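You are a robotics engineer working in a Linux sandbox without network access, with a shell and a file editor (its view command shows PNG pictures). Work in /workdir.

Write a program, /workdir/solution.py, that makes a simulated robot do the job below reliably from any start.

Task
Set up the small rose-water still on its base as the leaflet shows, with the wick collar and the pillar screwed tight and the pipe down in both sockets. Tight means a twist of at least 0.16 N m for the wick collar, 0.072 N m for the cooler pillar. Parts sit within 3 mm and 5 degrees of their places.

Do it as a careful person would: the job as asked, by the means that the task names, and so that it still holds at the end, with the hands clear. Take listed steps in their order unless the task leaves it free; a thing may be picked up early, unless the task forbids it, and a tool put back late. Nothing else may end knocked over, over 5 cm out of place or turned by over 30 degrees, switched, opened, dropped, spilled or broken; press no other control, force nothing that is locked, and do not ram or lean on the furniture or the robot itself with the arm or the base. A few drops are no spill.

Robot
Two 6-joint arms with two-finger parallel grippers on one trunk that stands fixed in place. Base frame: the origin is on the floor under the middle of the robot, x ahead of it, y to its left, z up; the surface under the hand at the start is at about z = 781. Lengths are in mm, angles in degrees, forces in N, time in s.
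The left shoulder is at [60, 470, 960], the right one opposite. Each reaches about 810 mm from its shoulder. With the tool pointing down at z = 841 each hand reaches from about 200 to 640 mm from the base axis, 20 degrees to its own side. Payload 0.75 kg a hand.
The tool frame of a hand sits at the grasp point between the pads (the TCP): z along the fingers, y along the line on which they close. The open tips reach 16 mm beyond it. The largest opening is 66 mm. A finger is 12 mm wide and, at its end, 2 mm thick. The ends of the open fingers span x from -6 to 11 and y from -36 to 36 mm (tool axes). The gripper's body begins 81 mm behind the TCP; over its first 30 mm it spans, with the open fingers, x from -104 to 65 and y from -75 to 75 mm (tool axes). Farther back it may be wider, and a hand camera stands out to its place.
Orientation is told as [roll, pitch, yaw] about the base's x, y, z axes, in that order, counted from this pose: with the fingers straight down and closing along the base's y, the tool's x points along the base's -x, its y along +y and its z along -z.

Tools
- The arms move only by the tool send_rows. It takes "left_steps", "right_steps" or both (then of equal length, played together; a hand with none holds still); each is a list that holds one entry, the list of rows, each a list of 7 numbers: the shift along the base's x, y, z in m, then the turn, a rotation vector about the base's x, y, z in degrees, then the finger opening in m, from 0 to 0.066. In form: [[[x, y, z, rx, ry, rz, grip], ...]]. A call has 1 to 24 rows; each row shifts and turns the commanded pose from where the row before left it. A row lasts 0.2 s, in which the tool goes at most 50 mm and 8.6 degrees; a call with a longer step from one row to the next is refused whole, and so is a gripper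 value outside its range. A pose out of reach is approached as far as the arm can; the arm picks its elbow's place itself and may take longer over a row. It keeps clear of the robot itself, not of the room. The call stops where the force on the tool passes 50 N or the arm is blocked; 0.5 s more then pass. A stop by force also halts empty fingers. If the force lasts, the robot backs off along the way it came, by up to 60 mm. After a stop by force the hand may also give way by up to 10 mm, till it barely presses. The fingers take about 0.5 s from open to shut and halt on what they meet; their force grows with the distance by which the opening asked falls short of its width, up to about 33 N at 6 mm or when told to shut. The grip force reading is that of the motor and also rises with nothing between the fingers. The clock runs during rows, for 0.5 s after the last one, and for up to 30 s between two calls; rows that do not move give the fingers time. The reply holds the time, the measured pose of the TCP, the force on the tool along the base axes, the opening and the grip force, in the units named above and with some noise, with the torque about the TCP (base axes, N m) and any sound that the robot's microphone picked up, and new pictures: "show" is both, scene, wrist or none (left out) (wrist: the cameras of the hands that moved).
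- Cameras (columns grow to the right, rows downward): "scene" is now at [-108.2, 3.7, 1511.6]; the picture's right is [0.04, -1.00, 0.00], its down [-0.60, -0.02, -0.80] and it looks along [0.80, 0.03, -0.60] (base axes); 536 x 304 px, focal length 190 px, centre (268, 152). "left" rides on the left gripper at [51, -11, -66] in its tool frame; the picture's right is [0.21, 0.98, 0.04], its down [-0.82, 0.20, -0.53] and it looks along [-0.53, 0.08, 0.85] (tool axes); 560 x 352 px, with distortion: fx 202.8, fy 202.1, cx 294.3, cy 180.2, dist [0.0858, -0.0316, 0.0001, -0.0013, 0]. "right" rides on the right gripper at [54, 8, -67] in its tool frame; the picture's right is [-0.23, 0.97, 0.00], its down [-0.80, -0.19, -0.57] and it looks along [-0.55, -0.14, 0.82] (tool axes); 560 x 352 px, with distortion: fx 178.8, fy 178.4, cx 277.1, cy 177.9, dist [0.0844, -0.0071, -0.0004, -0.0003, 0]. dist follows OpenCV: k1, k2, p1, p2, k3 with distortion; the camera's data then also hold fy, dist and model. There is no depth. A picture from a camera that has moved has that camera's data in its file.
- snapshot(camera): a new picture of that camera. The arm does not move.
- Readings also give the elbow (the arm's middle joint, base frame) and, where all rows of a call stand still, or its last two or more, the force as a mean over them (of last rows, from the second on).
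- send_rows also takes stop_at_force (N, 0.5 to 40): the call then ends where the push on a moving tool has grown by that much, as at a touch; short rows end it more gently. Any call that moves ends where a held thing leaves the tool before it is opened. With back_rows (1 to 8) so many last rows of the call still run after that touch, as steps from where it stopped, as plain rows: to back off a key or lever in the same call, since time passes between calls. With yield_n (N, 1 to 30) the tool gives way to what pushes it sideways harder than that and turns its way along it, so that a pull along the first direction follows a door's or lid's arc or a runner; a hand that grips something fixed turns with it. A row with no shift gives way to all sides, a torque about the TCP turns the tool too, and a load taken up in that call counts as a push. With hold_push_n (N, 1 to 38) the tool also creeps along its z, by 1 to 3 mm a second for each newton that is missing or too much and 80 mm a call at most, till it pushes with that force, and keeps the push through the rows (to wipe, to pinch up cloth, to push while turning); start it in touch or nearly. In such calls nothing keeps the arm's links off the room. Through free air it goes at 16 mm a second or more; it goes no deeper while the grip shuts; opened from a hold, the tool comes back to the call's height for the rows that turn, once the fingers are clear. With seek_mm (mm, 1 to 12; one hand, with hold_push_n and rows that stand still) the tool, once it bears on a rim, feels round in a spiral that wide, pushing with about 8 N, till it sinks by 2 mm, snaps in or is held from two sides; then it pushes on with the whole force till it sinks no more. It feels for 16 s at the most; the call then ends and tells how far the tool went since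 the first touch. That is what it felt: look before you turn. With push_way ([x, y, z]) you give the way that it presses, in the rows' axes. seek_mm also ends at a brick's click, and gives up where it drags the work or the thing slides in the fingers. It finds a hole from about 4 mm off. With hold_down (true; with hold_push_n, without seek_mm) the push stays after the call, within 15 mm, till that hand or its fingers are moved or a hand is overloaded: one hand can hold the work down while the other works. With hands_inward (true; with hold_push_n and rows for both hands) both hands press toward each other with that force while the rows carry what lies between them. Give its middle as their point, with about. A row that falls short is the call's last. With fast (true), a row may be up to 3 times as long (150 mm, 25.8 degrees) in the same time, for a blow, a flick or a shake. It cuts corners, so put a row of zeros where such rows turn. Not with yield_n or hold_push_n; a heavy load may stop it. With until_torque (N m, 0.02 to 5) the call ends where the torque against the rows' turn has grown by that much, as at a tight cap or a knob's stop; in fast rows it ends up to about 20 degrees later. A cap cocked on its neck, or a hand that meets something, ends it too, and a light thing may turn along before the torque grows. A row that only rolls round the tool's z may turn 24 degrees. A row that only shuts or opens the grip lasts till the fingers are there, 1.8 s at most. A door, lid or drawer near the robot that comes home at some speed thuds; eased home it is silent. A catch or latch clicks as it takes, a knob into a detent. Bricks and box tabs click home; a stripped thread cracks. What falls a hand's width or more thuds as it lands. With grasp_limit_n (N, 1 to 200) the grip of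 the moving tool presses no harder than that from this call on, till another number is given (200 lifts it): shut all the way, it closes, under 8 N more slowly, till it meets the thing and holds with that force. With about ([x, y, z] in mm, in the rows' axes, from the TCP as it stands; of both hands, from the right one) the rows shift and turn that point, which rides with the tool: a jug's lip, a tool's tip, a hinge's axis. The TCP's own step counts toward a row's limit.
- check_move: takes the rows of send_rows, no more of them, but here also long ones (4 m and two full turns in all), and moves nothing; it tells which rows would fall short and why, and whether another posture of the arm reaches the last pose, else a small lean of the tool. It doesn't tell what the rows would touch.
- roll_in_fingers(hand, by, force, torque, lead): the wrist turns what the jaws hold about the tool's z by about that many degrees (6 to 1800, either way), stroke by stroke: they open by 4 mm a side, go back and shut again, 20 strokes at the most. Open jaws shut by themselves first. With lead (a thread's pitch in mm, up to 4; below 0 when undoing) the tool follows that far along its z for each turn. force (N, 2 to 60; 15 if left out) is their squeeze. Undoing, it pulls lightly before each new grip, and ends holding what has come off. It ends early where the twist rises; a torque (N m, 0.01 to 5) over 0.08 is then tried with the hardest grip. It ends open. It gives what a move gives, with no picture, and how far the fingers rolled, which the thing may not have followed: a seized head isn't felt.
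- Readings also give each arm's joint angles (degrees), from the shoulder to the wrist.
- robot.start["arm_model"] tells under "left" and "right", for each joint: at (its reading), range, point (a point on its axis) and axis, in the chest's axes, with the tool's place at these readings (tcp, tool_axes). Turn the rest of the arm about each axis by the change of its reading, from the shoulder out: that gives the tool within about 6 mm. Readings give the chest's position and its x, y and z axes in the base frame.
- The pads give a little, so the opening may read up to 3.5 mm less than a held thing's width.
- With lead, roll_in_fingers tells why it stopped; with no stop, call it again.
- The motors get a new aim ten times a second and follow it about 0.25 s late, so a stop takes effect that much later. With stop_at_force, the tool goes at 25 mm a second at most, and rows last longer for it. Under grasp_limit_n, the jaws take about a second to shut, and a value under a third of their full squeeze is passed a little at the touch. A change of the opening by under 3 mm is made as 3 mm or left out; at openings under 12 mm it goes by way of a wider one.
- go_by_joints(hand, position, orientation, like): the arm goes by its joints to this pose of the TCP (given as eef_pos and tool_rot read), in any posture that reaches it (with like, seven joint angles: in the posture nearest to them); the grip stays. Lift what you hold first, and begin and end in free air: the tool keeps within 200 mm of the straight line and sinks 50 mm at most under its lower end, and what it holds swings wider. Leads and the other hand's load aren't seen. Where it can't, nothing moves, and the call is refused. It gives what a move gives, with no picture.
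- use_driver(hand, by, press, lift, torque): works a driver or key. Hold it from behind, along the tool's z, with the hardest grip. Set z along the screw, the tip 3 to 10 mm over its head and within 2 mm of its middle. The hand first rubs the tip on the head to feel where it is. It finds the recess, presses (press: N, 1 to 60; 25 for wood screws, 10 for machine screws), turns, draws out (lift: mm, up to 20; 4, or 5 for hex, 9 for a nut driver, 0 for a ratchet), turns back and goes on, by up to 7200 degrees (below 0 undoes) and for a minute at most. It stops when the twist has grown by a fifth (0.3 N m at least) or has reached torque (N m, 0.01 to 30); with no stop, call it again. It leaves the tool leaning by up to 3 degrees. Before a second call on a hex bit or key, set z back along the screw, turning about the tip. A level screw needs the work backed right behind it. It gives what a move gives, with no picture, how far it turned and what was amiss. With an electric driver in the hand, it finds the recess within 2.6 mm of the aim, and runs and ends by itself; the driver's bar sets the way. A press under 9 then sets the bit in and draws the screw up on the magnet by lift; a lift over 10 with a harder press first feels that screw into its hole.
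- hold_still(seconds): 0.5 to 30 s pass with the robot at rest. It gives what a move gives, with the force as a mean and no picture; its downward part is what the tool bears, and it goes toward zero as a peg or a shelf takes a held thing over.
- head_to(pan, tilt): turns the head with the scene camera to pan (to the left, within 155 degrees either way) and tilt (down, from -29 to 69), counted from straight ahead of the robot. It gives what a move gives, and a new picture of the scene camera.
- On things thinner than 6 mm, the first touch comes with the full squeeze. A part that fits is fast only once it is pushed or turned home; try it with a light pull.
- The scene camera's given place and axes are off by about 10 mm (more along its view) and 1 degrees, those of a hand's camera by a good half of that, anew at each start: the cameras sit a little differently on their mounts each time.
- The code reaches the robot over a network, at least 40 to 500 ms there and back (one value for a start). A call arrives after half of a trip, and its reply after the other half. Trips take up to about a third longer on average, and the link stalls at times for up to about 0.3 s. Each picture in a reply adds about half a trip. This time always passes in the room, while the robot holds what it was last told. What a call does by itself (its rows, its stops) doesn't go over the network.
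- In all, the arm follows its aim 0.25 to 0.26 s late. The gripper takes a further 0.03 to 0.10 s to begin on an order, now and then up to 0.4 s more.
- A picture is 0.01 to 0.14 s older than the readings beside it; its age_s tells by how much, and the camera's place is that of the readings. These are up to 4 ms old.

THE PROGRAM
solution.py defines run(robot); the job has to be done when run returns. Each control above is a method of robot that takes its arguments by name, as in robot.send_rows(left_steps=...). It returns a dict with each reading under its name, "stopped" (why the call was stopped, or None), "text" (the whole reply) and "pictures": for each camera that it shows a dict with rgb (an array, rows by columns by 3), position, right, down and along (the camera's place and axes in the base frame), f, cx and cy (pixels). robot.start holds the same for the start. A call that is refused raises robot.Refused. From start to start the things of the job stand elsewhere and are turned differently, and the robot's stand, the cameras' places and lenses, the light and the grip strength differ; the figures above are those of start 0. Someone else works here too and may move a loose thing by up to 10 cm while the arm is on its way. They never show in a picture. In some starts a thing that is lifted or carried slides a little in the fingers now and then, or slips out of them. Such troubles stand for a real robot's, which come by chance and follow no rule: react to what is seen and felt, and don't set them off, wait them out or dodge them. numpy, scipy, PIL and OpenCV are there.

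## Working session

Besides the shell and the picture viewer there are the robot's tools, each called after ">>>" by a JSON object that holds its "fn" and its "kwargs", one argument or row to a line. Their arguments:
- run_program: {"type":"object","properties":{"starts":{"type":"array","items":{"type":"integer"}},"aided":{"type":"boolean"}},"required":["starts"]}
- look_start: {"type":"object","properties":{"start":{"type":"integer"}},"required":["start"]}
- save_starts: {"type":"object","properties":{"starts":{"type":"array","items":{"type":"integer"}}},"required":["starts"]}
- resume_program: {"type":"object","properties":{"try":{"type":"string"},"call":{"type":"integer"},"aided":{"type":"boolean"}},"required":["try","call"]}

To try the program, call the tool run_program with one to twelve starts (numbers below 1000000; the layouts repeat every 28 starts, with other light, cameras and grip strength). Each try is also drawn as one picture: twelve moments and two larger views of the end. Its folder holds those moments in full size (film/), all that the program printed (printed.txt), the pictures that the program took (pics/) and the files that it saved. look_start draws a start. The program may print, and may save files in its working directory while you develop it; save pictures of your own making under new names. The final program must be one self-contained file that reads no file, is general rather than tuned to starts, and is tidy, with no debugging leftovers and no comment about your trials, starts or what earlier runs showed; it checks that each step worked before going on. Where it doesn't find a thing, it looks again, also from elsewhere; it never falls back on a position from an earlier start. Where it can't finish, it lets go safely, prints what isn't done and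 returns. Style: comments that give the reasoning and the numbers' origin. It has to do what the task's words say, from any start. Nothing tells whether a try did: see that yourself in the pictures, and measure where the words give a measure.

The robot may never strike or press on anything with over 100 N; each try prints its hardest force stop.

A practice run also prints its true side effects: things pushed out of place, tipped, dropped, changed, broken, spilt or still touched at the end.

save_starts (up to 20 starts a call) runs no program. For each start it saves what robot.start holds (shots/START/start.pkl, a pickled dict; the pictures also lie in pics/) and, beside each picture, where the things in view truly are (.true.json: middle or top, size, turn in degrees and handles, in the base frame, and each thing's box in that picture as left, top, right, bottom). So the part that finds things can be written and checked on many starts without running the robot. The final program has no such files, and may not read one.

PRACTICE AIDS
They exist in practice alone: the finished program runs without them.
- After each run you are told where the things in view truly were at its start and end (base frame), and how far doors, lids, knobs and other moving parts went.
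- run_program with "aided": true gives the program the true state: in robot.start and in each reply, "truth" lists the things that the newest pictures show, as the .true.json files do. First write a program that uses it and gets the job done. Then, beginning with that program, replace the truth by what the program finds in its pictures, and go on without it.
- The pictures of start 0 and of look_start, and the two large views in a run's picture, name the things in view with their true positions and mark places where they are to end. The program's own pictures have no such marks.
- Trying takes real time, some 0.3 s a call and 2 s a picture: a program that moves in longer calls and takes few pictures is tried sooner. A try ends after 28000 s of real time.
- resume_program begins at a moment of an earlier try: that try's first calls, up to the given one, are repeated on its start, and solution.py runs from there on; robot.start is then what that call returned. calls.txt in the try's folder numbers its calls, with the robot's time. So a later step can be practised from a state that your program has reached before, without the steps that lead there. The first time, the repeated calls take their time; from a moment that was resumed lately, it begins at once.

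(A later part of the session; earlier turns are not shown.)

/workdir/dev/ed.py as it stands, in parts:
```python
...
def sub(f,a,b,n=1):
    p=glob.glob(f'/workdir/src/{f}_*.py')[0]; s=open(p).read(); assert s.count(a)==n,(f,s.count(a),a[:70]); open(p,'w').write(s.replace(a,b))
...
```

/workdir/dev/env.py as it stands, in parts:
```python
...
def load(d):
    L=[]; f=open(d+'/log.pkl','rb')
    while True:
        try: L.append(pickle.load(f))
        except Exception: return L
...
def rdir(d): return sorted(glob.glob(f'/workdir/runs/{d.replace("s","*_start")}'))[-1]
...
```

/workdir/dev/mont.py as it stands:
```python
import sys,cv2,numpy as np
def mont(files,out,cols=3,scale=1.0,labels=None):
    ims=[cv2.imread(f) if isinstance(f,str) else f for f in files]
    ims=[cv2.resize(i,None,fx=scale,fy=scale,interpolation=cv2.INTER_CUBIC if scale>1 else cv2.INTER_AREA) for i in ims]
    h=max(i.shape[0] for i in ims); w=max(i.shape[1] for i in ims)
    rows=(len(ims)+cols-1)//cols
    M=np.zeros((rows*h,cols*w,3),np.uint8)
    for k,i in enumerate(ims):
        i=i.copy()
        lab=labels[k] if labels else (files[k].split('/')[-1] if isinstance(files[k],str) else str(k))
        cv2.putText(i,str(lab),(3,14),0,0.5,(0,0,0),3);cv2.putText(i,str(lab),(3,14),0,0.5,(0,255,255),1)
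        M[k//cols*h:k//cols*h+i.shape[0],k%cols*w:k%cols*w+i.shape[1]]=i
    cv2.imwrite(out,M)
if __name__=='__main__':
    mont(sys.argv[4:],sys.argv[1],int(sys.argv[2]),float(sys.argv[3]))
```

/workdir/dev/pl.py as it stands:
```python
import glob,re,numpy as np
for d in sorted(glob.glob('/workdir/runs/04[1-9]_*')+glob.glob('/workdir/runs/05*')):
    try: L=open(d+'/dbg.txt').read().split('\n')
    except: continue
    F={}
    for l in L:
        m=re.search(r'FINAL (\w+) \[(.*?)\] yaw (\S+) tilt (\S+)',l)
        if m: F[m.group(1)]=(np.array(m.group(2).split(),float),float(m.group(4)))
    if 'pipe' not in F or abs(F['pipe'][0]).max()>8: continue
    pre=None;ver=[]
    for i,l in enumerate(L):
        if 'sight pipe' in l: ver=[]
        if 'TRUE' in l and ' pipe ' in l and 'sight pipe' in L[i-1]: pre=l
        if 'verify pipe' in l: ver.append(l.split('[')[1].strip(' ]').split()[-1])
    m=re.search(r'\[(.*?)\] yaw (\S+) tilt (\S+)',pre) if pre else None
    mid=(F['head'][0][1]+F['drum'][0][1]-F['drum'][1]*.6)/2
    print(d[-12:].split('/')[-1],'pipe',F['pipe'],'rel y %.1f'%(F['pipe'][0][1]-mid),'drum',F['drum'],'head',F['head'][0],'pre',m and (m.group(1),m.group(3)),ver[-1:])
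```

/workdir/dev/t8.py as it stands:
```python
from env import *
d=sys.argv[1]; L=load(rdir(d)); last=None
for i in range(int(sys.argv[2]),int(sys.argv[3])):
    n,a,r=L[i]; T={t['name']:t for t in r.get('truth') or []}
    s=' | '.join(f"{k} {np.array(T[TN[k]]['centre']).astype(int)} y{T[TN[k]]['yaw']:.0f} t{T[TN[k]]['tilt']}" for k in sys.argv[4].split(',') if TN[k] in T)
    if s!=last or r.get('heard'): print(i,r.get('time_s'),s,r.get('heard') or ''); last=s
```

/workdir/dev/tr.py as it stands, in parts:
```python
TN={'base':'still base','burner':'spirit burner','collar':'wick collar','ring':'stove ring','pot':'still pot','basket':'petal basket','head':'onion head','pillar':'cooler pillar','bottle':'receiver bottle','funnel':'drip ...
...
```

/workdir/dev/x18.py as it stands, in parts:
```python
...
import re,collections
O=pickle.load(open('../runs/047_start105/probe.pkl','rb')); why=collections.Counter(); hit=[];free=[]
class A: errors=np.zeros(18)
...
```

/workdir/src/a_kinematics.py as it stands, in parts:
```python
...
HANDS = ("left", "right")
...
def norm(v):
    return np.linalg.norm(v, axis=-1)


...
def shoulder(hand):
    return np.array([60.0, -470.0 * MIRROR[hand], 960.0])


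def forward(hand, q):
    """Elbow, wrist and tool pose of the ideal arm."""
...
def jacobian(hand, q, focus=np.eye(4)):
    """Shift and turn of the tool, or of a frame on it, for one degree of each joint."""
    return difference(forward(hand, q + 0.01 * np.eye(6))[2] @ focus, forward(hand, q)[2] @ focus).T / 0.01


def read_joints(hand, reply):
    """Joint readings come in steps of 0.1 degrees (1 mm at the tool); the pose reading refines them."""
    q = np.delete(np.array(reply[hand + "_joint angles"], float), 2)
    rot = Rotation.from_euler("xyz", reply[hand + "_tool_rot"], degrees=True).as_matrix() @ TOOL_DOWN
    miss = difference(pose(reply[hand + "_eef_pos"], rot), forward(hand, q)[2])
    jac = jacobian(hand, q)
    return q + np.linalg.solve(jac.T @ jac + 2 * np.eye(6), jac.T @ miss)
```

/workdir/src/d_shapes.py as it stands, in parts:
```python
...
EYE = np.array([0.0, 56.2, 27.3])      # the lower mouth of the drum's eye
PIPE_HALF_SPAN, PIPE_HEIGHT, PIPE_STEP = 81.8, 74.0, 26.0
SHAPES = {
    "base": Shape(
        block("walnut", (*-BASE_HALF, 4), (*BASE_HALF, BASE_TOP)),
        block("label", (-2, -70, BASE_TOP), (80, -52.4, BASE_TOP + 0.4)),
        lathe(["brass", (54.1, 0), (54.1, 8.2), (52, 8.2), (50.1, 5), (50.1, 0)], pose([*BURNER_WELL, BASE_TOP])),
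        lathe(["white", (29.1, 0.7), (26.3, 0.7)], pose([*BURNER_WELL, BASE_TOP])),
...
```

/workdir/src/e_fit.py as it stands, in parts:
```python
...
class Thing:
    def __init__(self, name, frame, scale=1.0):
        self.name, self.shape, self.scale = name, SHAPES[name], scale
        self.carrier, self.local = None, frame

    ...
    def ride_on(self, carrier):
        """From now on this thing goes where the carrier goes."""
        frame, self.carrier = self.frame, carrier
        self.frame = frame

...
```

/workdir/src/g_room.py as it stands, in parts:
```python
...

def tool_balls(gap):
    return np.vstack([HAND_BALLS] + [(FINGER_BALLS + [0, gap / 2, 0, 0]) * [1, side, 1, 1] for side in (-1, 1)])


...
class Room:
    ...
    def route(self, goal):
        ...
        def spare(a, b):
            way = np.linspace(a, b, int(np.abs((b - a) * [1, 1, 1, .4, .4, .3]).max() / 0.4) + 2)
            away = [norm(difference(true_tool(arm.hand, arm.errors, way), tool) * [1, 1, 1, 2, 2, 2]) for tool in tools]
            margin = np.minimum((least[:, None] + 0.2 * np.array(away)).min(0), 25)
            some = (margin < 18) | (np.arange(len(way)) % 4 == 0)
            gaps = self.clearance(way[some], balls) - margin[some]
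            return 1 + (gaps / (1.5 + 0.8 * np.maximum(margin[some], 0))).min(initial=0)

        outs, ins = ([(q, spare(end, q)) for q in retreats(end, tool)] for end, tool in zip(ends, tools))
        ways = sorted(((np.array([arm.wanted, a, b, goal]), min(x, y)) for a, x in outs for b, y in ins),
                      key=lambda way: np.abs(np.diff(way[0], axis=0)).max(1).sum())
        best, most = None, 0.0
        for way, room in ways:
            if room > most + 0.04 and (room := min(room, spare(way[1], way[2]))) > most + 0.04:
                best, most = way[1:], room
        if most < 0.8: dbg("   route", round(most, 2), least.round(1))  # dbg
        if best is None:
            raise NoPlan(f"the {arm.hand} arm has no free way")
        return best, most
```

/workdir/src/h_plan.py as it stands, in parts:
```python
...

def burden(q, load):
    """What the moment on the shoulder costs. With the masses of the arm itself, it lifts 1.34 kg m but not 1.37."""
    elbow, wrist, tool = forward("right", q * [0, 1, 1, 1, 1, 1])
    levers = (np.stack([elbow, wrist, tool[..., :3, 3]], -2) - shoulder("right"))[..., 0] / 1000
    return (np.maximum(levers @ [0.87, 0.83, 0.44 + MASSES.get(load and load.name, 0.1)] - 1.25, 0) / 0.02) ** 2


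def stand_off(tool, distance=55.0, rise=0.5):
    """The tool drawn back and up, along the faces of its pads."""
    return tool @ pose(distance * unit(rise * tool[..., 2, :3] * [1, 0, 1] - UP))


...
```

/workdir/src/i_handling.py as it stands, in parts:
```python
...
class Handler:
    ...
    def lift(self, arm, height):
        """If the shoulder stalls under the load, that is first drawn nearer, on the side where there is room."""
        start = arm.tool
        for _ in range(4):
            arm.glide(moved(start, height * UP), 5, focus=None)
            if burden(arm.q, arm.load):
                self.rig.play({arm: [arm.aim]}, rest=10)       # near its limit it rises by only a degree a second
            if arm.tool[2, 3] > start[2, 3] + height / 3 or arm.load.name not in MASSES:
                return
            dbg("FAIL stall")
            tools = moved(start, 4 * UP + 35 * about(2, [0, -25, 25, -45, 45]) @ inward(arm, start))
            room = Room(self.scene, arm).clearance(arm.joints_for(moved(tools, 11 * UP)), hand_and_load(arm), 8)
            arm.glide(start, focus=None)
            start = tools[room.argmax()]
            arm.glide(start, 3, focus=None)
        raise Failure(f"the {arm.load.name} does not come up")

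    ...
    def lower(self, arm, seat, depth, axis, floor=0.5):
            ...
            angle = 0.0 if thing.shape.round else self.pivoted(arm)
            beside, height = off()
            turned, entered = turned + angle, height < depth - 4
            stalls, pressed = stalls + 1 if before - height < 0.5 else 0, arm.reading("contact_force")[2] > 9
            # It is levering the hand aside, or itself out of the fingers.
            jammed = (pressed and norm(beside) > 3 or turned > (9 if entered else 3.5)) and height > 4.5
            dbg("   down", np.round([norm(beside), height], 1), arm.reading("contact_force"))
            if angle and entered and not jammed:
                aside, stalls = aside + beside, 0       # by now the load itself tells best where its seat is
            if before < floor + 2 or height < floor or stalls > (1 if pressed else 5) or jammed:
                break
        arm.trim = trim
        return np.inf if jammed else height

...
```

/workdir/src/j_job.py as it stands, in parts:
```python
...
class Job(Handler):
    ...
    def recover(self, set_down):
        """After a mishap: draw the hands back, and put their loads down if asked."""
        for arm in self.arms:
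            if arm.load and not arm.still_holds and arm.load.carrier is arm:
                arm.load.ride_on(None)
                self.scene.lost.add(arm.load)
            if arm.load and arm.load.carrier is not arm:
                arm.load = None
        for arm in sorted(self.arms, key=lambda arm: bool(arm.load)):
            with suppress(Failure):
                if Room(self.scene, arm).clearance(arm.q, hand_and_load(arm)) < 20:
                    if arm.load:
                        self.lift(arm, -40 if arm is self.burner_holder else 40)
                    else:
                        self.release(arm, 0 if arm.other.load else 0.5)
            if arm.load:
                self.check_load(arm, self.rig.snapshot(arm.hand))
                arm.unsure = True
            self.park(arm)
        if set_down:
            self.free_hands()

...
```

```bash
cd /workdir/dev && python3 - <<'E'
from env import *
L=load(rdir('050s128'))
for i in range(243,264):
    n,a,r=L[i]
    if r.get('right_eef_pos') is None: continue
    T={t['name']:t for t in r.get('truth') or []}
    q=read_joints('right',r)
    rows=np.array(a['right_steps'][0]) if 'right_steps' in a else None
    p=T.get(TN['burner'])
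    print(i,n[:4],r['right_eef_pos'],q.round(),r['right_contact_force'],r['right_ft_torque'],None if rows is None else (len(rows),(rows[:,:3].sum(0)*1000).round()),r['left_eef_pos'],(r.get('stopped') or '')[:40])
    if r.get('stopped'): print((rows[:7,:6]*[1000,1000,1000,1,1,1]).round(1)); print(r['text'][:600])
E
```

```text
243 send [472.5, 64.3, 959.7] [36. 62. 40. 87. 71. 74.] [-10.3, -7.9, -1.6] [0.04, -0.24, -0.3] None [469.4, 84.6, 1005.3] 
244 send [472.5, 64.3, 959.7] [36. 62. 40. 87. 71. 75.] [-9.6, -6.3, -1.6] [-0.09, -0.07, -0.13] None [469.4, 84.7, 1005.3] 
245 send [472.5, 64.3, 959.7] [36. 62. 40. 87. 71. 75.] [-9.2, -7.0, -1.5] [-0.1, -0.12, -0.08] None [454.7, 106.4, 1053.8] 
247 send [472.4, 64.3, 959.7] [36. 62. 40. 87. 71. 75.] [-9.3, -7.0, -1.7] [-0.06, -0.12, -0.1] None [434.5, 77.4, 1036.3] 
249 send [472.4, 64.3, 959.7] [36. 62. 40. 87. 71. 75.] [-9.7, -7.2, -1.6] [-0.08, -0.12, -0.1] None [427.9, 166.6, 1155.5] 
250 send [472.4, 64.3, 959.7] [36. 62. 40. 87. 71. 75.] [-8.5, -6.7, -1.5] [-0.08, -0.1, -0.07] None [493.9, 143.0, 1025.0] 
252 send [472.4, 64.3, 959.7] [36. 62. 40. 87. 71. 75.] [-9.4, -7.3, -2.6] [-0.08, -0.11, -0.12] None [486.0, 138.9, 1128.4] 
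253 send [472.4, 64.3, 959.7] [36. 62. 40. 87. 71. 75.] [-9.2, -7.4, -2.2] [-0.08, -0.08, -0.12] None [522.8, 85.4, 1045.8] 
255 send [472.3, 64.5, 959.7] [36. 62. 40. 87. 71. 75.] [-9.5, -6.8, -1.8] [-0.12, -0.07, -0.08] None [359.9, 462.5, 1131.5] 
256 send [472.3, 64.5, 959.7] [36. 62. 40. 87. 71. 75.] [-9.6, -6.8, -1.6] [-0.07, -0.11, -0.08] None [356.5, 467.2, 1131.2] 
257 send [471.3, 37.7, 935.0] [34. 62. 44. 84. 75. 73.] [-17.0, -12.6, -1.0] [-0.13, -0.03, 0.26] (8, array([ -11., -113.,   79.])) [356.6, 467.2, 1131.2] stopped in row 4 (right hand): the force
[[  1.3  -9.6  27.5   0.8  -2.3   0.3]
 [ -0.4 -14.2   8.6  -0.5  -1.5   1.5]
 [ -1.4 -21.8  12.1  -0.8  -2.1   2.3]
 [ -2.5 -22.2  11.2  -0.9  -2.    2.2]
 [ -3.4 -22.4  10.3  -1.   -1.8   2.2]
 [ -2.8 -15.    6.5  -0.7  -1.1   1.4]
 [ -1.6  -7.5   3.1  -0.4  -0.5   0.7]]
time_s: 455.6
left_eef_pos: [356.6, 467.2, 1131.2]
left_tool_rot: [-0.3, -17.1, 0.3]
left_contact_force: [1.3, 0.3, 3.2]
left_ft_torque: [0.05, 0.28, -0.01]
left_finger_gap: 43.0
left_grip_force: 0.1
left_joint angles: [0.4, -21.7, 0.0, 99.9, 0.1, 84.8, 0.6]
left_elbow: [4.1, 469.9, 1260.9]
right_eef_pos: [471.3, 37.7, 935.0]
right_tool_rot: [16.3, 80.3, -52.2]
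right_contact_force: [-17.0, -12.6, -1.0]
right_ft_torque: [-0.13, -0.03, 0.26]
right_finger_gap: 49.3
right_grip_force: 32.3
right_joint angles: [33.9, 61.9, 0.0, 43.9, 84.3, 75.4, 73.2]
right_elbow: [303.1, -306.9, 1048.9]
right joint
259 send [484.3, 30.4, 941.7] [33. 62. 42. 82. 75. 79.] [-15.7, -11.2, -2.2] [0.06, 0.06, 0.09] (14, array([ 125., -218.,  112.])) [356.6, 467.2, 1131.2] stopped in row 5 (right hand): the force
[[  1.6  -0.1  48.1   2.1  -3.2  -0.1]
 [ -0.7  -0.5  18.5  -0.   -0.   -0. ]
 [  2.5  -5.1  22.6  -0.   -0.   -0.6]
 [ 17.8 -20.8   0.5  -0.2   0.4  -2.4]
 [ 17.1 -21.4   2.9  -0.    0.   -2.4]
 [ 16.  -22.2   2.9  -0.    0.   -2.4]
 [ 14.9 -23.    2.8  -0.    0.   -2.4]]
time_s: 457.8
left_eef_pos: [356.6, 467.2, 1131.2]
left_tool_rot: [-0.3, -17.1, 0.3]
left_contact_force: [2.9, 0.0, 3.2]
left_ft_torque: [-0.01, 0.31, -0.01]
left_finger_gap: 43.0
left_grip_force: 0.1
left_joint angles: [0.4, -21.7, 0.0, 99.9, 0.1, 84.8, 0.6]
left_elbow: [4.1, 469.9, 1260.9]
right_eef_pos: [484.3, 30.4, 941.7]
right_tool_rot: [-4.6, 79.4, -74.6]
right_contact_force: [-15.7, -11.2, -2.2]
right_ft_torque: [0.06, 0.06, 0.09]
right_finger_gap: 49.3
right_grip_force: 32.7
right_joint angles: [32.7, 61.9, 0.0, 41.7, 82.5, 75.3, 79.3]
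right_elbow: [305.9, -312.0, 1048.9]
right joints
261 send [604.2, -176.6, 1034.2] [10. 45. 57. 82. 77. 80.] [23.6, 4.1, -4.3] [-0.04, 0.06, 0.27] (13, array([ 115., -211.,  112.])) [356.6, 467.2, 1131.2] 
262 go_b [601.3, -177.9, 1021.7] [10. 45. 59. 82. 77. 79.] [18.3, 3.2, -3.0] [0.14, 0.11, 0.2] None [356.6, 467.2, 1131.2] 
263 send [601.0, -178.9, 1019.9] [10. 45. 59. 82. 77. 79.] [19.0, 2.8, -4.2] [0.08, 0.05, 0.22] None [386.0, 146.8, 1089.7] 
```

```bash
cd /workdir/dev; sed -n 60,167p ../src/a_kinematics.py; cat > st3.py <<'E'
from env import *
import pickle
R=[]
for d in sys.argv[1:]:
    L=load(rdir(d)); prev=None
    for i,(n,a,r) in enumerate(L):
        if r.get('right_eef_pos') is None: continue
        for h in HANDS:
            if prev and h+'_steps' in a and r[h+'_finger_gap']>1 and r[h+'_grip_force']>20:
                rows=np.array(a[h+'_steps'][0]); dz=rows[:,2].sum()*1000
                if dz>38 and np.linalg.norm(rows[:,:2].sum(0))<0.012:
                    T=[t for t in r.get('truth') or [] if 'centre' in t]
                    if not T: continue
                    name=min(T,key=lambda t:np.linalg.norm(np.array(t['centre'])-r[h+'_eef_pos']+[0,0,20]))['name']
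                    R.append((d,i,name,h,read_joints(h,r),np.array(r[h+'_contact_force']),np.array(r[h+'_ft_torque']),dz,r[h+'_eef_pos'][2]-prev[h+'_eef_pos'][2]))
        prev=r
pickle.dump(R,open('lifts.pkl','wb')); print(len(R))
E
python3 st3.py $(ls -d ../runs/0{45,46,49,50,55}_start*/log.pkl | sed 's#../runs/##; s#_start#s#; s#/log.pkl##') 2>&1 | cut -c1-260
```

```text
def about(axis, angle):
    """Rotation matrices about the coordinate axis 0, 1 or 2."""
    a = np.radians(np.asarray(angle, float))
    i, j = (axis + 1) % 3, (axis + 2) % 3
    rot = np.zeros(a.shape + (3, 3))
    rot[..., axis, axis] = 1
    rot[..., i, i] = rot[..., j, j] = np.cos(a)
    rot[..., j, i] = np.sin(a)
    rot[..., i, j] = -np.sin(a)
    return rot


def turn(vector):
    return Rotation.from_rotvec(np.array(vector, float), degrees=True).as_matrix()


def turn_vector(rot):
    return Rotation.from_matrix(np.array(rot)).as_rotvec(degrees=True)


def pose(pos=(0, 0, 0), rot=np.eye(3)):
    """4 x 4 transforms; positions and rotations may both come in batches."""
    pos = np.asarray(pos, float)
    out = np.zeros(np.broadcast_shapes(pos.shape[:-1], rot.shape[:-2]) + (4, 4))
    out[..., :3, :3], out[..., :3, 3], out[..., 3, 3] = rot, pos, 1
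    return out


def inverse(frame):
    return np.linalg.inv(frame)


def moved(frame, shift):
    return pose(shift) @ frame


def transform(frame, points):
    return points @ np.swapaxes(frame[..., :3, :3], -1, -2) + frame[..., None, :3, 3]


def shoulder(hand):
    return np.array([60.0, -470.0 * MIRROR[hand], 960.0])


def forward(hand, q):
    """Elbow, wrist and tool pose of the ideal arm."""
    q, m = np.asarray(q, float), MIRROR[hand]
    rot = about(2, m * q[..., 0]) @ about(1, q[..., 1])
    elbow = shoulder(hand) + rot @ UPPER_ARM
    rot = rot @ about(1, q[..., 2])
    wrist = elbow + FOREARM * rot[..., 2]
    rot = rot @ about(2, m * q[..., 3]) @ about(1, q[..., 4]) @ about(2, m * q[..., 5])
    return elbow, wrist, pose(wrist + WRIST_TO_TCP * rot[..., 2], rot)


def backward(hand, tool):
    """Joint angles of the ideal arm (elbow up, wrist bent forward). Toward a pose out of reach it is stretched."""
    m, upper = MIRROR[hand], norm(UPPER_ARM)
    w = tool[..., :3, 3] - WRIST_TO_TCP * tool[..., :3, 2] - shoulder(hand)
    cosine = (norm(w) ** 2 - upper ** 2 - FOREARM ** 2) / (2 * upper * FOREARM)
    bend = np.arccos(np.clip(cosine, -1, 1))
    dog_leg = np.arctan2(UPPER_ARM[0], UPPER_ARM[2])
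    q1 = heading(w)
    q2 = np.degrees(np.arctan2(norm(w[..., :2]), w[..., 2]) - dog_leg
                    - np.arctan2(FOREARM * np.sin(bend), upper + FOREARM * np.cos(bend)))
    q3 = np.degrees(bend + dog_leg)
    rest = np.swapaxes(about(2, q1) @ about(1, q2 + q3), -1, -2) @ tool[..., :3, :3]
    q4 = heading(rest[..., 2])
    q5 = np.degrees(np.arccos(np.clip(rest[..., 2, 2], -1, 1)))
    q6 = np.degrees(np.arctan2(rest[..., 2, 1], -rest[..., 2, 0]))
    return np.stack([m * q1, q2, q3, m * q4, q5, m * q6], -1)


# What separates an arm's readings from the truth, with the spread to be expected of each term:
# joint zeros (6), the camera on its bracket (shift 3, turn 3), the arm on the trunk (3 and 3).
ERROR_SPREAD = np.array([1, .5, .5, 3, 3, 3, 5, 5, 5, .4, .4, .4, 2.5, 2.5, 2.5, .3, .3, .3])


def mounting(hand, errors):
    return pose(shoulder(hand) + errors[12:15], turn(errors[15:18])) @ pose(-shoulder(hand))


def true_tool(hand, errors, q):
    return mounting(hand, errors) @ forward(hand, q + errors[:6])[2]


def joints_for(hand, errors, tool):
    return backward(hand, inverse(mounting(hand, errors)) @ tool) - errors[:6]


def difference(a, b):
    """Shift and turn (base axes) that lead from pose b to pose a."""
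    return np.concatenate([a[..., :3, 3] - b[..., :3, 3],
                           turn_vector(a[..., :3, :3] @ np.swapaxes(b[..., :3, :3], -1, -2))], -1)


def jacobian(hand, q, focus=np.eye(4)):
    """Shift and turn of the tool, or of a frame on it, for one degree of each joint."""
    return difference(forward(hand, q + 0.01 * np.eye(6))[2] @ focus, forward(hand, q)[2] @ focus).T / 0.01


def read_joints(hand, reply):
    """Joint readings come in steps of 0.1 degrees (1 mm at the tool); the pose reading refines them."""
    q = np.delete(np.array(reply[hand + "_joint angles"], float), 2)
    rot = Rotation.from_euler("xyz", reply[hand + "_tool_rot"], degrees=True).as_matrix() @ TOOL_DOWN
    miss = difference(pose(reply[hand + "_eef_pos"], rot), forward(hand, q)[2])
    jac = jacobian(hand, q)
    return q + np.linalg.solve(jac.T @ jac + 2 * np.eye(6), jac.T @ miss)
662
```

```bash
cd /workdir/dev; cat > st4.py <<'E'
from env import *
import pickle
R=pickle.load(open('lifts.pkl','rb'))
def levers(q):
    e,w,t=forward('right',q*[0,1,1,1,1,1]); return (np.stack([e,w,t[:3,3]])-shoulder('right'))[:,0]/1000
rows=[]
for d,i,name,h,q,F,T,dz,got in R:
    J=jacobian(h,q); tau=-(J[:3,1]@F/1000/np.radians(1)+J[3:,1]@T)
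    lv=levers(q); rows.append((d,i,name,lv@[.87,.83,.44],lv[2],tau,dz,got,q))
light=[r for r in rows if r[2] in('wick collar','petal basket','drip funnel','cooler pillar','swan neck pipe','receiver bottle') and r[7]>15]
A=np.array([[1,r[3]] for r in light]); y=np.array([r[5] for r in light]); c=np.linalg.lstsq(A,y,rcond=None)[0]; print(c,(y-A@c).std(),np.percentile(y-A@c,[1,10,50,90,99]).round(2),A[:,1].max())
for name in ('spirit burner','stove ring','still pot','onion head','cooler drum'):
    m=[(r[5]-c[0]-c[1]*r[3])/9.81/r[4] for r in rows if r[2]==name and r[7]>15]; print(name,np.percentile(m,[0,10,50,90,100]).round(2))
for r in rows:
    if r[2]=='still pot' and (r[0] in('055s226','050s128','045s72','049s114','046s110','046s104','049s111','046s106')): 
        m=(r[5]-c[0]-c[1]*r[3])/9.81/r[4]; print(r[0],r[1],'M0 %.2f lever %.2f tau %.1f m %.2f M %.2f'%(r[3],r[4],r[5],m,r[3]+m*r[4]),round(r[6]),round(r[7]))
print('128',levers(np.array([36,62,40,87,71,75.]))@[.87,.83,.44])
for r in sorted(rows,key=lambda r:-r[3])[:12]: print(r[0],r[1],r[2],'M0 %.2f tau %.1f'%(r[3],r[5]),round(r[6]),round(r[7]),r[8].round())
E
python3 st4.py
```

```text
[-1.45 -2.09] 0.7119693995446862 [-1.61 -0.71 -0.06  0.8   2.72] 1.0510570020634027
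spirit burner [-0.42 -0.27 -0.12  0.03  0.45]
stove ring [-0.45 -0.33 -0.16  0.01  0.21]
still pot [-1.   -0.83 -0.4  -0.16  0.14]
onion head [-0.45 -0.34 -0.17 -0.02  0.18]
cooler drum [-0.34 -0.32 -0.19  0.03  0.25]
045s72 360 M0 0.83 lever 0.46 tau -5.9 m -0.61 M 0.55 64 27
045s72 389 M0 0.97 lever 0.67 tau -10.5 m -1.07 M 0.25 68 3
045s72 396 M0 0.80 lever 0.58 tau -8.0 m -0.85 M 0.30 69 30
046s104 423 M0 0.61 lever 0.42 tau -4.1 m -0.33 M 0.47 56 34
046s104 918 M0 0.97 lever 0.67 tau -6.0 m -0.39 M 0.71 72 32
046s104 950 M0 0.53 lever 0.39 tau -3.7 m -0.30 M 0.42 56 36
046s106 449 M0 0.91 lever 0.65 tau -6.2 m -0.46 M 0.61 69 28
046s110 409 M0 0.89 lever 0.63 tau -7.1 m -0.61 M 0.51 73 22
049s111 335 M0 0.77 lever 0.51 tau -6.6 m -0.71 M 0.41 61 24
049s114 503 M0 0.94 lever 0.67 tau -6.0 m -0.39 M 0.68 73 34
049s114 533 M0 0.98 lever 0.70 tau -6.2 m -0.40 M 0.70 80 39
050s128 405 M0 0.80 lever 0.46 tau -5.8 m -0.61 M 0.52 62 30
050s128 449 M0 0.99 lever 0.71 tau -9.6 m -0.87 M 0.37 52 0
050s128 453 M0 0.93 lever 0.67 tau -9.8 m -0.97 M 0.27 42 0
050s128 457 M0 0.86 lever 0.64 tau -8.3 m -0.81 M 0.35 42 16
050s128 460 M0 0.80 lever 0.60 tau -8.3 m -0.88 M 0.27 42 20
050s128 466 M0 0.67 lever 0.53 tau -7.8 m -0.95 M 0.17 41 25
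050s128 469 M0 0.61 lever 0.49 tau -7.2 m -0.93 M 0.15 41 32
055s226 459 M0 0.94 lever 0.67 tau -11.3 m -1.20 M 0.14 71 0
055s226 463 M0 0.88 lever 0.63 tau -11.9 m -1.38 M 0.01 46 0
055s226 467 M0 0.81 lever 0.60 tau -9.0 m -1.00 M 0.21 45 29
055s226 500 M0 0.94 lever 0.53 tau -7.9 m -0.86 M 0.49 66 1
055s226 504 M0 0.88 lever 0.50 tau -7.0 m -0.76 M 0.50 40 28
055s226 511 M0 0.87 lever 0.58 tau -12.7 m -1.65 M -0.09 70 2
055s226 514 M0 0.79 lever 0.55 tau -7.5 m -0.82 M 0.34 41 36
055s226 601 M0 0.94 lever 0.50 tau -7.9 m -0.91 M 0.48 64 7
055s226 604 M0 0.87 lever 0.47 tau -6.4 m -0.70 M 0.54 41 30
055s226 638 M0 0.92 lever 0.50 tau -6.5 m -0.63 M 0.61 63 26
055s226 641 M0 0.90 lever 0.49 tau -6.6 m -0.68 M 0.57 68 39
055s226 728 M0 0.93 lever 0.65 tau -10.5 m -1.12 M 0.20 65 1
055s226 732 M0 0.87 lever 0.61 tau -10.6 m -1.23 M 0.11 42 1
055s226 735 M0 0.80 lever 0.57 tau -8.6 m -0.97 M 0.24 42 24
055s226 769 M0 0.92 lever 0.51 tau -6.1 m -0.54 M 0.64 62 24
128 1.026509856725356
045s80 588 cooler pillar M0 1.08 tau -3.8 62 6 [ 55.  63.  31. -36.  31.  45.]
045s48 138 spirit burner M0 1.08 tau -4.4 82 42 [55. 63. 36. -7. 26.  5.]
045s42 119 spirit burner M0 1.07 tau -4.0 82 45 [54. 62. 36.  6. 28. -8.]
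045s53 275 spirit burner M0 1.07 tau 2.1 44 1 [ 47.  63.  40.  34.  30. -41.]
046s109 302 spirit burner M0 1.07 tau -1.8 53 7 [ 47.  62.  40.  34.  31. -42.]
045s60 1040 kitchen scale tare button M0 1.06 tau -3.7 76 43 [  15.   63.   41.   -6.   29. -105.]
055s226 1360 receiver bottle M0 1.06 tau -4.5 51 2 [ 56.  65.  36. -61.  46.  69.]
045s53 58 spirit burner M0 1.06 tau -4.5 83 44 [ 57.  59.  42. -39.  30.  51.]
046s109 63 spirit burner M0 1.06 tau -5.7 82 39 [ 57.  59.  42. -38.  30.  50.]
045s45 760 drip funnel M0 1.05 tau -3.4 73 38 [ 22.  61.  38. -36.  47. 148.]
049s118 57 spirit burner M0 1.05 tau -4.8 81 42 [ 48.  59.  43. -29.  33.  40.]
049s114 1471 receiver bottle M0 1.05 tau -3.2 40 0 [ 54.  60.  42. -43.  40.  52.]
```

```bash
cd /workdir; cat dev/res.py | head -40; for r in 046 049 050; do python3 dev/res.py $r | cut -c1-230; done; cd dev; python3 pl.py 2>&1 | tail -12
```

```text
import glob,re,sys,numpy as np
for d in sorted(glob.glob(f'/workdir/runs/{sys.argv[1]}_*')):
    try: lines=open(d+'/dbg.txt').read().split('\n')
    except: continue
    o=[]; C={'pillar':[],'collar':[]}; cur=None
    for i,l in enumerate(lines):
        if l.startswith('== '): cur=C[l.split()[2]] if l.startswith('== tighten') else None
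        elif l.startswith('   stroke ') and cur is not None and 'TRUE' in lines[i+1] and 'yaw' in lines[i+1]:
            cur.append((float(l.split()[1]),float(l.split()[3]),float(re.search(r'yaw (-?\d+)',lines[i+1]).group(1))))
        m=re.search(r'FINAL (\w+) \[(.*?)\] yaw (\S+) tilt (\S+)',l)
        if m:
            v=np.array(m.group(2).split(),float)
            if np.hypot(*v[:2])>2.5 or abs(v[2])>2.5 or float(m.group(4))>2 or m.group(1) in('drum','pipe') and abs(float(m.group(3)))>3: o.append(f'{m.group(1)}{v} y{m.group(3)} t{m.group(4)}')
        if l.startswith('FINAL collar') and abs(float(l.split()[3]))>1.5: o.append(l[6:])
    s=''
    for n,c in C.items():
        if len(c)>4:
            c=np.array(c); dy=-((np.diff(c[:,2])+180)%360-180); k=0
            while k<len(dy) and abs(dy[-1-k])<5: k+=1
            s+=f' {n} {c[-1,0]:.0f} stalled×{k} T{np.median(c[-3:,1]):.2f}'
    print(d.split('/')[-1],s,*o,'| fails',sum(l.startswith('FAIL') for l in lines))
046_start101  pillar 1597 stalled×4 T0.29 collar 1240 stalled×2 T0.44 pot[ 1.2 -2.7  0.1] y-89 t0 basket[ 1.2 -2.7  1. ] y-100 t0 funnel[-354.6  257.8  -79.8] y67 t62 drum[-353.7   41.8 -114.7] y162 t0 pipe[-355.4  -28.  -193.6] y
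046_start102  pillar 1740 stalled×3 T0.17 collar 1140 stalled×4 T0.36 | fails 2
046_start103  pillar 1280 stalled×3 T0.16 collar 973 stalled×3 T0.32 | fails 2
046_start104  pillar 1100 stalled×0 T-0.02 collar 993 stalled×4 T0.38 basket[  38.5  461.7 -123. ] y94 t83 head[1760.   897.  -938.6] y89 t120 bottle[ 304.3 -149.4    7.7] y-43 t0 funnel[ 182.1 -126.3  -65.1] y-7 t0 drum[ 205.2  -
046_start105  pillar 1740 stalled×6 T0.17 collar 1378 stalled×3 T0.24 pipe[-316.5 -114.4 -197.7] y179 t0 | fails 6
046_start106  pillar 1746 stalled×10 T0.19 collar 1374 stalled×4 T0.43 | fails 0
046_start107  pillar 1671 stalled×5 T0.08 collar 1260 stalled×3 T0.31 pipe[-0.3 -1.5 -0.8] y-1 t3 | fails 1
046_start108  pillar 1504 stalled×3 T0.19 collar 1335 stalled×6 T0.42 | fails 0
046_start109  pillar 1470 stalled×9 T0.13 collar 1155 stalled×5 T0.22 pipe[-0.8 -2.  -0.5] y-2 t6 | fails 2
046_start110  pillar 1350 stalled×3 T0.25 collar 1297 stalled×2 T0.51 | fails 1
049_start111  pillar 1836 stalled×4 T0.14 collar 1069 stalled×6 T0.28 | fails 0
049_start112  pillar 1375 stalled×4 T0.17 collar 1200 stalled×4 T0.40 | fails 0
049_start113  pillar 1595 stalled×2 T0.18 collar 1240 stalled×3 T0.42 | fails 0
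049_start114  pillar 2427 stalled×38 T0.08 collar 1184 stalled×4 T0.34 pipe[ 1.3 -3.1 -0.1] y-1 t2 | fails 1
049_start115  pillar 1380 stalled×8 T0.08 collar 1097 stalled×5 T0.45 | fails 0
049_start116  pillar 1560 stalled×2 T0.27 collar 1120 stalled×2 T0.56 head[ 0.2  3.  -0.2] y154 t0 | fails 0
049_start117  pillar 1656 stalled×4 T0.20 collar 1012 stalled×3 T0.42 pipe[ 1.7 -2.2 -1. ] y-1 t1 | fails 1
049_start118  pillar 1412 stalled×3 T0.18 collar 983 stalled×2 T0.37 | fails 0
049_start119  pillar 1540 stalled×5 T0.17 collar 1288 stalled×4 T0.24 | fails 1
049_start120  pillar 1778 stalled×4 T0.15 collar 1202 stalled×2 T0.33 head[-2.5  1.6  0.4] y-94 t0 pipe[-2.2 -1.4 -1.4] y-2 t2 | fails 0
050_start121  pillar 1575 stalled×3 T0.34 collar 1100 stalled×2 T0.48 | fails 1
050_start122  pillar 1476 stalled×4 T0.16 collar 1400 stalled×3 T0.31 | fails 0
050_start123  pillar 1656 stalled×5 T0.12 collar 1230 stalled×4 T0.31 pipe[-0.4 -0.1 -0.8] y0 t4 | fails 0
050_start124  pillar 1120 stalled×0 T-0.01 collar 1330 stalled×2 T0.28 basket[ 0.3  2.7 -0. ] y70 t0 head[-367.4  500.3 -173.2] y149 t119 bottle[ 227.1 -283.8    7.9] y-23 t0 funnel[  95.5 -277.1  -75. ] y-25 t0 drum[ 164.7 -134.4
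050_start125  pillar 1580 stalled×8 T0.10 collar 1031 stalled×3 T0.32 | fails 1
050_start126  pillar 1452 stalled×2 T0.20 collar 1190 stalled×3 T0.49 drum[-0.8 -0.5 -0.6] y-1 t3 pipe[ 0.4 -2.7 -0.7] y-1 t5 | fails 1
050_start127  pillar 1820 stalled×4 T0.17 collar 969 stalled×2 T0.33 | fails 0
050_start128  pillar 1660 stalled×2 T0.32 collar 1170 stalled×3 T0.60 | fails 10
050_start130  pillar 1760 stalled×3 T0.12 collar 1150 stalled×4 T0.23 | fails 4
050_start132  pillar 1660 stalled×3 T0.23 collar 935 stalled×2 T0.37 pipe[ 1.1  0.9 -0.4] y1 t4 | fails 0
050_start122 pipe (array([ 0.2, -0.5, -0.9]), 2.0) rel y -0.9 drum (array([-0.5,  0.2, -0.2]), 2.0) head [-0.1  1.8  0.2] pre ('-0.2  0.4 -0.9', '1') ['3.3']
050_start123 pipe (array([-0.4, -0.1, -0.8]), 4.0) rel y 0.9 drum (array([-0.6, -1.4, -0. ]), 2.0) head [-0.2  0.5  0.2] pre ('-1.8 -2.7 32.2', '1') ['3.6']
050_start126 pipe (array([ 0.4, -2.7, -0.7]), 5.0) rel y -1.3 drum (array([-0.8, -0.5, -0.6]), 3.0) head [-0.5 -0.6  0.9] pre ('-0.3 -0.6 -0.7', '1') ['3.6']
050_start127 pipe (array([ 1.1, -1.5, -1.3]), 2.0) rel y -0.8 drum (array([ 0.4, -0.4, -0.6]), 2.0) head [ 0.9  0.3 -0.6] pre (' 0.2 -0.4 -1.3', '1') ['1.6']
050_start132 pipe (array([ 1.1,  0.9, -0.4]), 4.0) rel y 2.0 drum (array([ 0.3,  0.3, -0.1]), 2.0) head [ 0.1 -1.3  0.4] pre ('-0.3 -0.9 -0.4', '2') ['2.9']
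055_start224 pipe (array([ 0.4, -1.2, -0.7]), 2.0) rel y -1.3 drum (array([-0.1,  0.7, -0.1]), 2.0) head [ 1.   0.7 -0. ] pre (' 0.7 -0.2 -0.7', '1') ['1.6']
055_start225 pipe (array([-0.3, -2. , -1. ]), 4.0) rel y -1.9 drum (array([-0.4,  0.3, -0.8]), 2.0) head [0.2 0.7 0.2] pre ('-0.6  0.2 -1. ', '2') ['1.9']
055_start227 pipe (array([-1.1, -1.7, -0.8]), 2.0) rel y -0.8 drum (array([ 0.1,  0.7, -0.4]), 2.0) head [-0.6 -1.4 -0.4] pre ('-1.1 -1.7 -0.8', '1') ['2.1']
055_start229 pipe (array([-0.2, -1.9, -1. ]), 1.0) rel y -0.4 drum (array([-0.5,  0.2, -1. ]), 2.0) head [-0.7 -2.  -0.2] pre (' 0.8 -1.6 -1. ', '1') ['2.3']
055_start230 pipe (array([-1.8, -0.4, -0.6]), 1.0) rel y -0.5 drum (array([-0.4,  0. , -0.9]), 2.0) head [-0.7  1.3  0.3] pre ('-2.1  0.6 -0.6', '1') ['2.4']
055_start231 pipe (array([ 0.4, -0.1, -0.9]), 2.0) rel y -0.5 drum (array([-0.2,  0.3, -1.2]), 2.0) head [ 0.2  1.7 -0.8] pre (' 0.5  0.9 -0.9', '0') ['1.3']
055_start232 pipe (array([-1.2, -1.3, -1.4]), 2.0) rel y -0.2 drum (array([-0.9,  0.3, -0.1]), 2.0) head [-1.2 -1.3  0.4] pre ('-2.3 -0.4 -1.4', '1') ['1.4']
```

```bash
cd /workdir; cat dev/build.py; ls dev/rec* ; cat dev/rec.py 2>/dev/null | head -90; cat dev/ed.py
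```

```text
import sys,glob,re,dis,builtins,ast
parts=[open(f).read().rstrip('\n') for f in sorted(glob.glob('/workdir/src/*.py'))]
if len(sys.argv)==1: parts=['\n'.join(l for l in p.split('\n') if not(l.endswith('# dbg') or l.lstrip().startswith('dbg('))) for p in parts]
for f in sys.argv[1:]: parts.append(open(f'/workdir/dev/{f}.py').read().rstrip('\n'))
src='\n\n\n'.join(parts)+'\n'; code=compile(src,'solution.py','exec')
import os,tempfile; os.chdir(tempfile.mkdtemp()); G={}; exec(code,G)
def walk(c):
    for i in dis.get_instructions(c):
        if i.opname=='LOAD_GLOBAL' and i.argval not in G and not hasattr(builtins,i.argval): print('UNDEFINED',i.argval,c.co_name)
    for k in c.co_consts:
        if hasattr(k,'co_code'): walk(k)
walk(code)
for n in ast.walk(ast.parse(src)):
    nm=n.name if isinstance(n,(ast.FunctionDef,ast.ClassDef)) else n.id if isinstance(n,ast.Name) and isinstance(n.ctx,ast.Store) else None
    if len(sys.argv)==1 and nm and nm not in('_','run','__init__') and len(re.findall(r'\b'+nm+r'\b',src))<2: print('unused',nm)
open('/workdir/solution.py','w').write(src)
dev/rec.py
# ---- dev only: recorder
import pickle, time, sys, os, glob
np.set_printoptions(linewidth=200, suppress=True, precision=2)
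exec(open('/workdir/dev/tr.py').read())
class Rec:
    def __init__(s, robot):
        s.r = robot; s.start = robot.start; s.Refused = robot.Refused
        s.f = open('log.pkl', 'wb'); s.n = 0; s.put('start', {}, robot.start)
        s.truth = {}; s.see(robot.start)
    def see(s, r):
        for t in r.get('truth') or []: s.truth[t['name']] = t
        if r.get('heard'): dbg('SOUND', s.n, r['heard'])
    def put(s, name, a, r):
        pickle.dump((name, a, r), s.f); s.f.flush()
    def __getattr__(s, name):
        def f(**a):
            r = getattr(s.r, name)(**a); s.n += 1; s.put(name, a, r); s.see(r); return r
        return f
_dbg = open('dbg.txt', 'w')
def dbg(*a): print(*a, file=_dbg, flush=True)
def keep(job, views, errors, landmarks, sightings):
    pickle.dump((errors, landmarks, sightings, [v.frame for v in views]), open('cal2.pkl', 'wb')); dbg('sightings', sightings.astype(int))
def truth(job, arm, thing=None):
    T = job.rig.robot.truth
    if not T: return
    thing = thing or arm.load
    dbg('     TRUE', job.rig.robot.n, true_off(thing.name, T))
def mark(job, what, name):
    pickle.dump(pack(job), open(f'st_{job.rig.robot.n:04d}.pkl', 'wb')); dbg('==', what, name, 'call', job.rig.robot.n, 't', job.rig.reply['time_s'])
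def report(job):
    mark(job, 'end', ''); r = job.rig.robot
    if r.truth:
        r.snapshot(camera='scene')
        for n in SEATS: dbg('FINAL', true_off(n, r.truth))
def _explore(job, plain=Job.explore):
    r = job.rig.robot
    if r.start['time_s'] < 1: return plain(job)
    for f in sorted(glob.glob('/workdir/runs/*/st_*.pkl'))[::-1]:
        S = pickle.load(open(f, 'rb'))
        if abs(S['t'] - r.start['time_s']) < 20 and all(norm(np.array(S['p'][h]) - r.start[h + '_eef_pos']) < 8 for h in HANDS) and S['start'] == os.getcwd().split('start')[-1]: break
    else: raise Exception('no state')
    dbg('resumed', f); unpack(job, S); r.n = int(f[-8:-4]); r.truth = {**S['truth'], **r.truth} if r.truth or 'truth' in r.start else {}
    for a in job.arms: job.rig.snapshot(a.hand)
Job.explore = _explore
import glob
def sub(f,a,b,n=1):
    p=glob.glob(f'/workdir/src/{f}_*.py')[0]; s=open(p).read(); assert s.count(a)==n,(f,s.count(a),a[:70]); open(p,'w').write(s.replace(a,b))
def span(f,a,z,b):
    """replace from the start of a up to the start of z (z=None: to the end)"""
    p=glob.glob(f'/workdir/src/{f}_*.py')[0]; s=open(p).read(); assert s.count(a)==1,(f,s.count(a),a[:70]); i=s.index(a); j=len(s) if z is None else s.index(z,i+1); open(p,'w').write(s[:i]+b+s[j:])
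```

```bash
cd /workdir/dev; grep -n "TRUE .* pipe" ../runs/049_start119/dbg.txt | head -5; n=$(grep "TRUE .* pipe" ../runs/049_start119/dbg.txt | sed -n 3p | awk '{print $2}'); python3 t8.py 049s119 $n $((n+28)) drum,pipe,head | cut -c1-160; grep -n "MASSES" ../src/*.py | cut -c1-170; ls ../old
```

```text
782:     TRUE 920 pipe [-0.8 -2.1 62.1] yaw -1 tilt 3 base 516,-15,-83
797:     TRUE 938 pipe [-0.7 -1.1 29.1] yaw -2 tilt 2 base 516,-15,-83
804:     TRUE 940 pipe [-1.7 -1.  19.1] yaw -1 tilt 1 base 516,-15,-83
835:     TRUE 976 pipe [ 1.3 -1.3 -0.9] yaw 0 tilt 1 base 516,-15,-83
839:     TRUE 983 pipe [ 0.3 -1.2 -0.9] yaw -1 tilt 2 base 516,-15,-83
940 1696.0 drum [ 546 -104  946] y-84 t2 | pipe [ 516  -23 1037] y-84 t1 | head [508  57 977] y-154 t0 
941 1697.2 drum [ 546 -104  946] y-84 t2 | pipe [ 518  -24 1037] y-84 t1 | head [508  57 977] y-154 t0 
943 1698.4 drum [ 546 -104  946] y-84 t2 | pipe [ 516  -23 1032] y-84 t1 | head [508  57 977] y-154 t0 
945 1699.8 drum [ 546 -104  946] y-84 t2 | pipe [ 516  -24 1031] y-84 t1 | head [508  57 977] y-154 t0 
947 1701.2 drum [ 546 -104  946] y-84 t2 | pipe [ 517  -26 1031] y-84 t2 | head [508  57 977] y-154 t0 
949 1702.5 drum [ 546 -104  946] y-84 t2 | pipe [ 516  -25 1029] y-84 t2 | head [508  57 977] y-154 t0 
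951 1703.9 drum [ 546 -104  946] y-84 t2 | pipe [ 517  -24 1029] y-85 t1 | head [508  58 977] y-153 t0 
953 1705.1 drum [ 546 -104  946] y-85 t2 | pipe [ 517  -24 1029] y-85 t1 | head [509  58 977] y-153 t0 
954 None drum [ 546 -104  946] y-85 t2 | pipe [ 517  -24 1028] y-85 t2 | head [509  58 977] y-153 t0 
955 1706.5 drum [ 546 -104  946] y-84 t2 | pipe [ 517  -24 1026] y-85 t3 | head [509  58 977] y-153 t0 
957 1708.0 drum [ 546 -105  946] y-83 t2 | pipe [ 517  -25 1024] y-85 t4 | head [509  58 977] y-153 t0 
959 1709.4 drum [ 546 -106  946] y-81 t2 | pipe [ 517  -26 1020] y-84 t2 | head [508  56 977] y-153 t0 
961 1710.6 drum [ 546 -106  946] y-81 t2 | pipe [ 517  -27 1019] y-84 t1 | head [508  56 977] y-153 t0 
963 1711.8 drum [ 546 -106  946] y-81 t2 | pipe [ 517  -27 1017] y-83 t1 | head [508  56 977] y-152 t0 
964 None drum [ 546 -106  946] y-81 t2 | pipe [ 517  -27 1017] y-83 t1 | head [507  56 978] y-152 t0 
965 1713.1 drum [ 546 -106  946] y-82 t2 | pipe [ 517  -26 1017] y-83 t1 | head [508  56 977] y-152 t0 
966 None drum [ 546 -105  946] y-82 t2 | pipe [ 517  -26 1017] y-83 t1 | head [508  56 977] y-152 t0 
../src/h_plan.py:9:MASSES = {"pot": 0.6, "ring": 0.55, "drum": 0.45, "head": 0.4}      # in kg, by how the shoulder sags; the rest is light
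../src/h_plan.py:67:    return (np.maximum(levers @ [0.87, 0.83, 0.44 + MASSES.get(load and load.name, 0.1)] - 1.25, 0) / 0.02) ** 2
../src/i_handling.py:124:            if arm.tool[2, 3] > start[2, 3] + height / 3 or arm.load.name not in MASSES:
solution_034.py
solution_040.py
solution_051.py
src1
src10
src11
src12
src13
src14
src15
src16
src2
src3
src4
src5
src6
src7
src8
src9
xl.py
```

```bash
cd /workdir/dev && python3 - <<'E'
from ed import *
sub('j','''            if arm.load and not arm.still_holds and arm.load.carrier is arm:
                arm.load.ride_on(None)
''','''            if arm.load and not arm.still_holds and arm.gap > 2.5:
                # The pads have caught a thinner stretch of it, so it would drop if they opened now.
                arm.load_width, set_down = arm.gap, True
            if arm.load and not arm.still_holds and arm.load.carrier is arm:
                arm.load.ride_on(None)
''')
sub('i','''                aside, stalls = aside + beside, 0       # by now the load itself tells best where its seat is
''','''                # By now the drum itself tells best where its pin is. The pipe tips when one leg is held up on a rim,
                # and that swings the leg farther out, so it is led back.
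                aside, stalls = aside + beside * (-0.5 if thing.name == "pipe" else 1), 0
''')
sub('h','''MASSES = {"pot": 0.6, "ring": 0.55, "drum": 0.45, "head": 0.4}      # in kg, by how the shoulder sags; the rest is light
''','')
sub('d','''PIPE_HALF_SPAN, PIPE_HEIGHT, PIPE_STEP = 81.8, 74.0, 26.0
''','''PIPE_HALF_SPAN, PIPE_HEIGHT, PIPE_STEP = 81.8, 74.0, 26.0
MASSES = {"pot": 0.6, "ring": 0.55, "drum": 0.45, "head": 0.4}      # in kg, by how the shoulder sags; the rest is light
''')
sub('h','0.44 + MASSES.get(load and load.name, 0.1)]','0.44 + (load.mass if load else 0.1)]')
sub('e','''        self.name, self.shape, self.scale = name, SHAPES[name], scale
''','''        self.name, self.shape, self.scale, self.mass = name, SHAPES[name], scale, MASSES.get(name, 0.1)
''')
sub('i','''            dbg("FAIL stall")
''','''            dbg("FAIL stall")
            arm.load.mass = 1.4 * MASSES[arm.load.name]       # it is among the heaviest of its kind
''')
# burden moves up to the room, which now needs it too
s=open('/workdir/src/h_plan.py').read(); i=s.index('def burden('); j=s.index('def stand_off(')
b=s[i:j]; open('/workdir/src/h_plan.py','w').write(s[:i]+s[j:])
sub('g','def tool_balls(gap):',b+'def tool_balls(gap):')
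sub('g','''        for way, room in ways:
            if room > most + 0.04 and (room := min(room, spare(way[1], way[2]))) > most + 0.04:
''','''        for way, room in ways:
            # A burdened shoulder falls behind as it rises, and then the load sinks below its way.
            rising = np.linspace(way[:-1], way[1:], 8)[:, np.diff(way[:, 1]) < -1]
            ease = 1 / (1 + min(burden(rising, arm.load).max(initial=0), 50) / 15)
            if ease * room > most + 0.04 and (room := ease * min(room, spare(way[1], way[2]))) > most + 0.04:
''')
E
grep -n "def pack" -A22 tr.py | head -50
```

```text
17:def pack(job):
18-    rig,sc=job.rig,job.scene; nm=lambda c: c and (c.name if isinstance(c,Thing) else c.hand)
19-    S=dict(t=rig.reply['time_s'],p={h:rig.reply[h+'_eef_pos'] for h in HANDS},start=os.getcwd().split('start')[-1],truth=rig.robot.truth,reply={k:v for k,v in rig.reply.items() if k!='pictures'},
20-      scene={k:v for k,v in sc.__dict__.items() if k not in('things','lost','boards')},things={n:(t.frame,t.scale,nm(t.carrier)) for n,t in sc.things.items()},lost=[t.name for t in sc.lost],boards=[(b.frame,b.half) for b in sc.boards],
21-      job={k:v for k,v in job.__dict__.items() if k not in('rig','scene','arms','doubted')},rng=RANDOM.bit_generator.state)
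22-    for h,a in rig.arms.items(): S[h]={k:(nm(v) if k=='load' else v) for k,v in a.__dict__.items() if k not in('rig','view')}
23-    return S
24-def unpack(job,S):
25-    rig,sc=job.rig,job.scene; sc.__dict__.update(S['scene']); job.__dict__.update(S['job']); sc.things={n:Thing(n,*v[:2]) for n,v in S['things'].items()}
26-    sc.lost={sc.things[n] for n in S['lost']}; sc.boards=[Slab(*b) for b in S['boards']]; RANDOM.bit_generator.state=S['rng']
27-    for h,a in rig.arms.items(): a.__dict__.update({"unsure":False,**S[h]}); a.load=sc.things.get(a.load)
28-    for n,t in sc.things.items(): t.ride_on({**sc.things,**rig.arms}.get(S['things'][n][2]))
```

```bash
cd /workdir; python3 dev/build.py rec && timeout 550 python3 dev/mock.py 2 2>&1 | tail -8 | cut -c1-200
```

```text
Seated the pillar: 0.0 mm aside, 4.1 mm up, 0.0 degrees off.
Tightened the pillar: 1522 degrees, 0.30 N m.
Seated the bottle: 0.1 mm aside, -0.0 mm up, 0.0 degrees off.
Seated the funnel: 0.0 mm aside, 0.0 mm up, 0.1 degrees off.
Seated the drum: 0.1 mm aside, -0.0 mm up, 0.1 degrees off.
Seated the pipe: 0.1 mm aside, -0.0 mm up, 0.2 degrees off.
The still is set up.
   1492 sim s 180 s 529 MB; not home: []
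```

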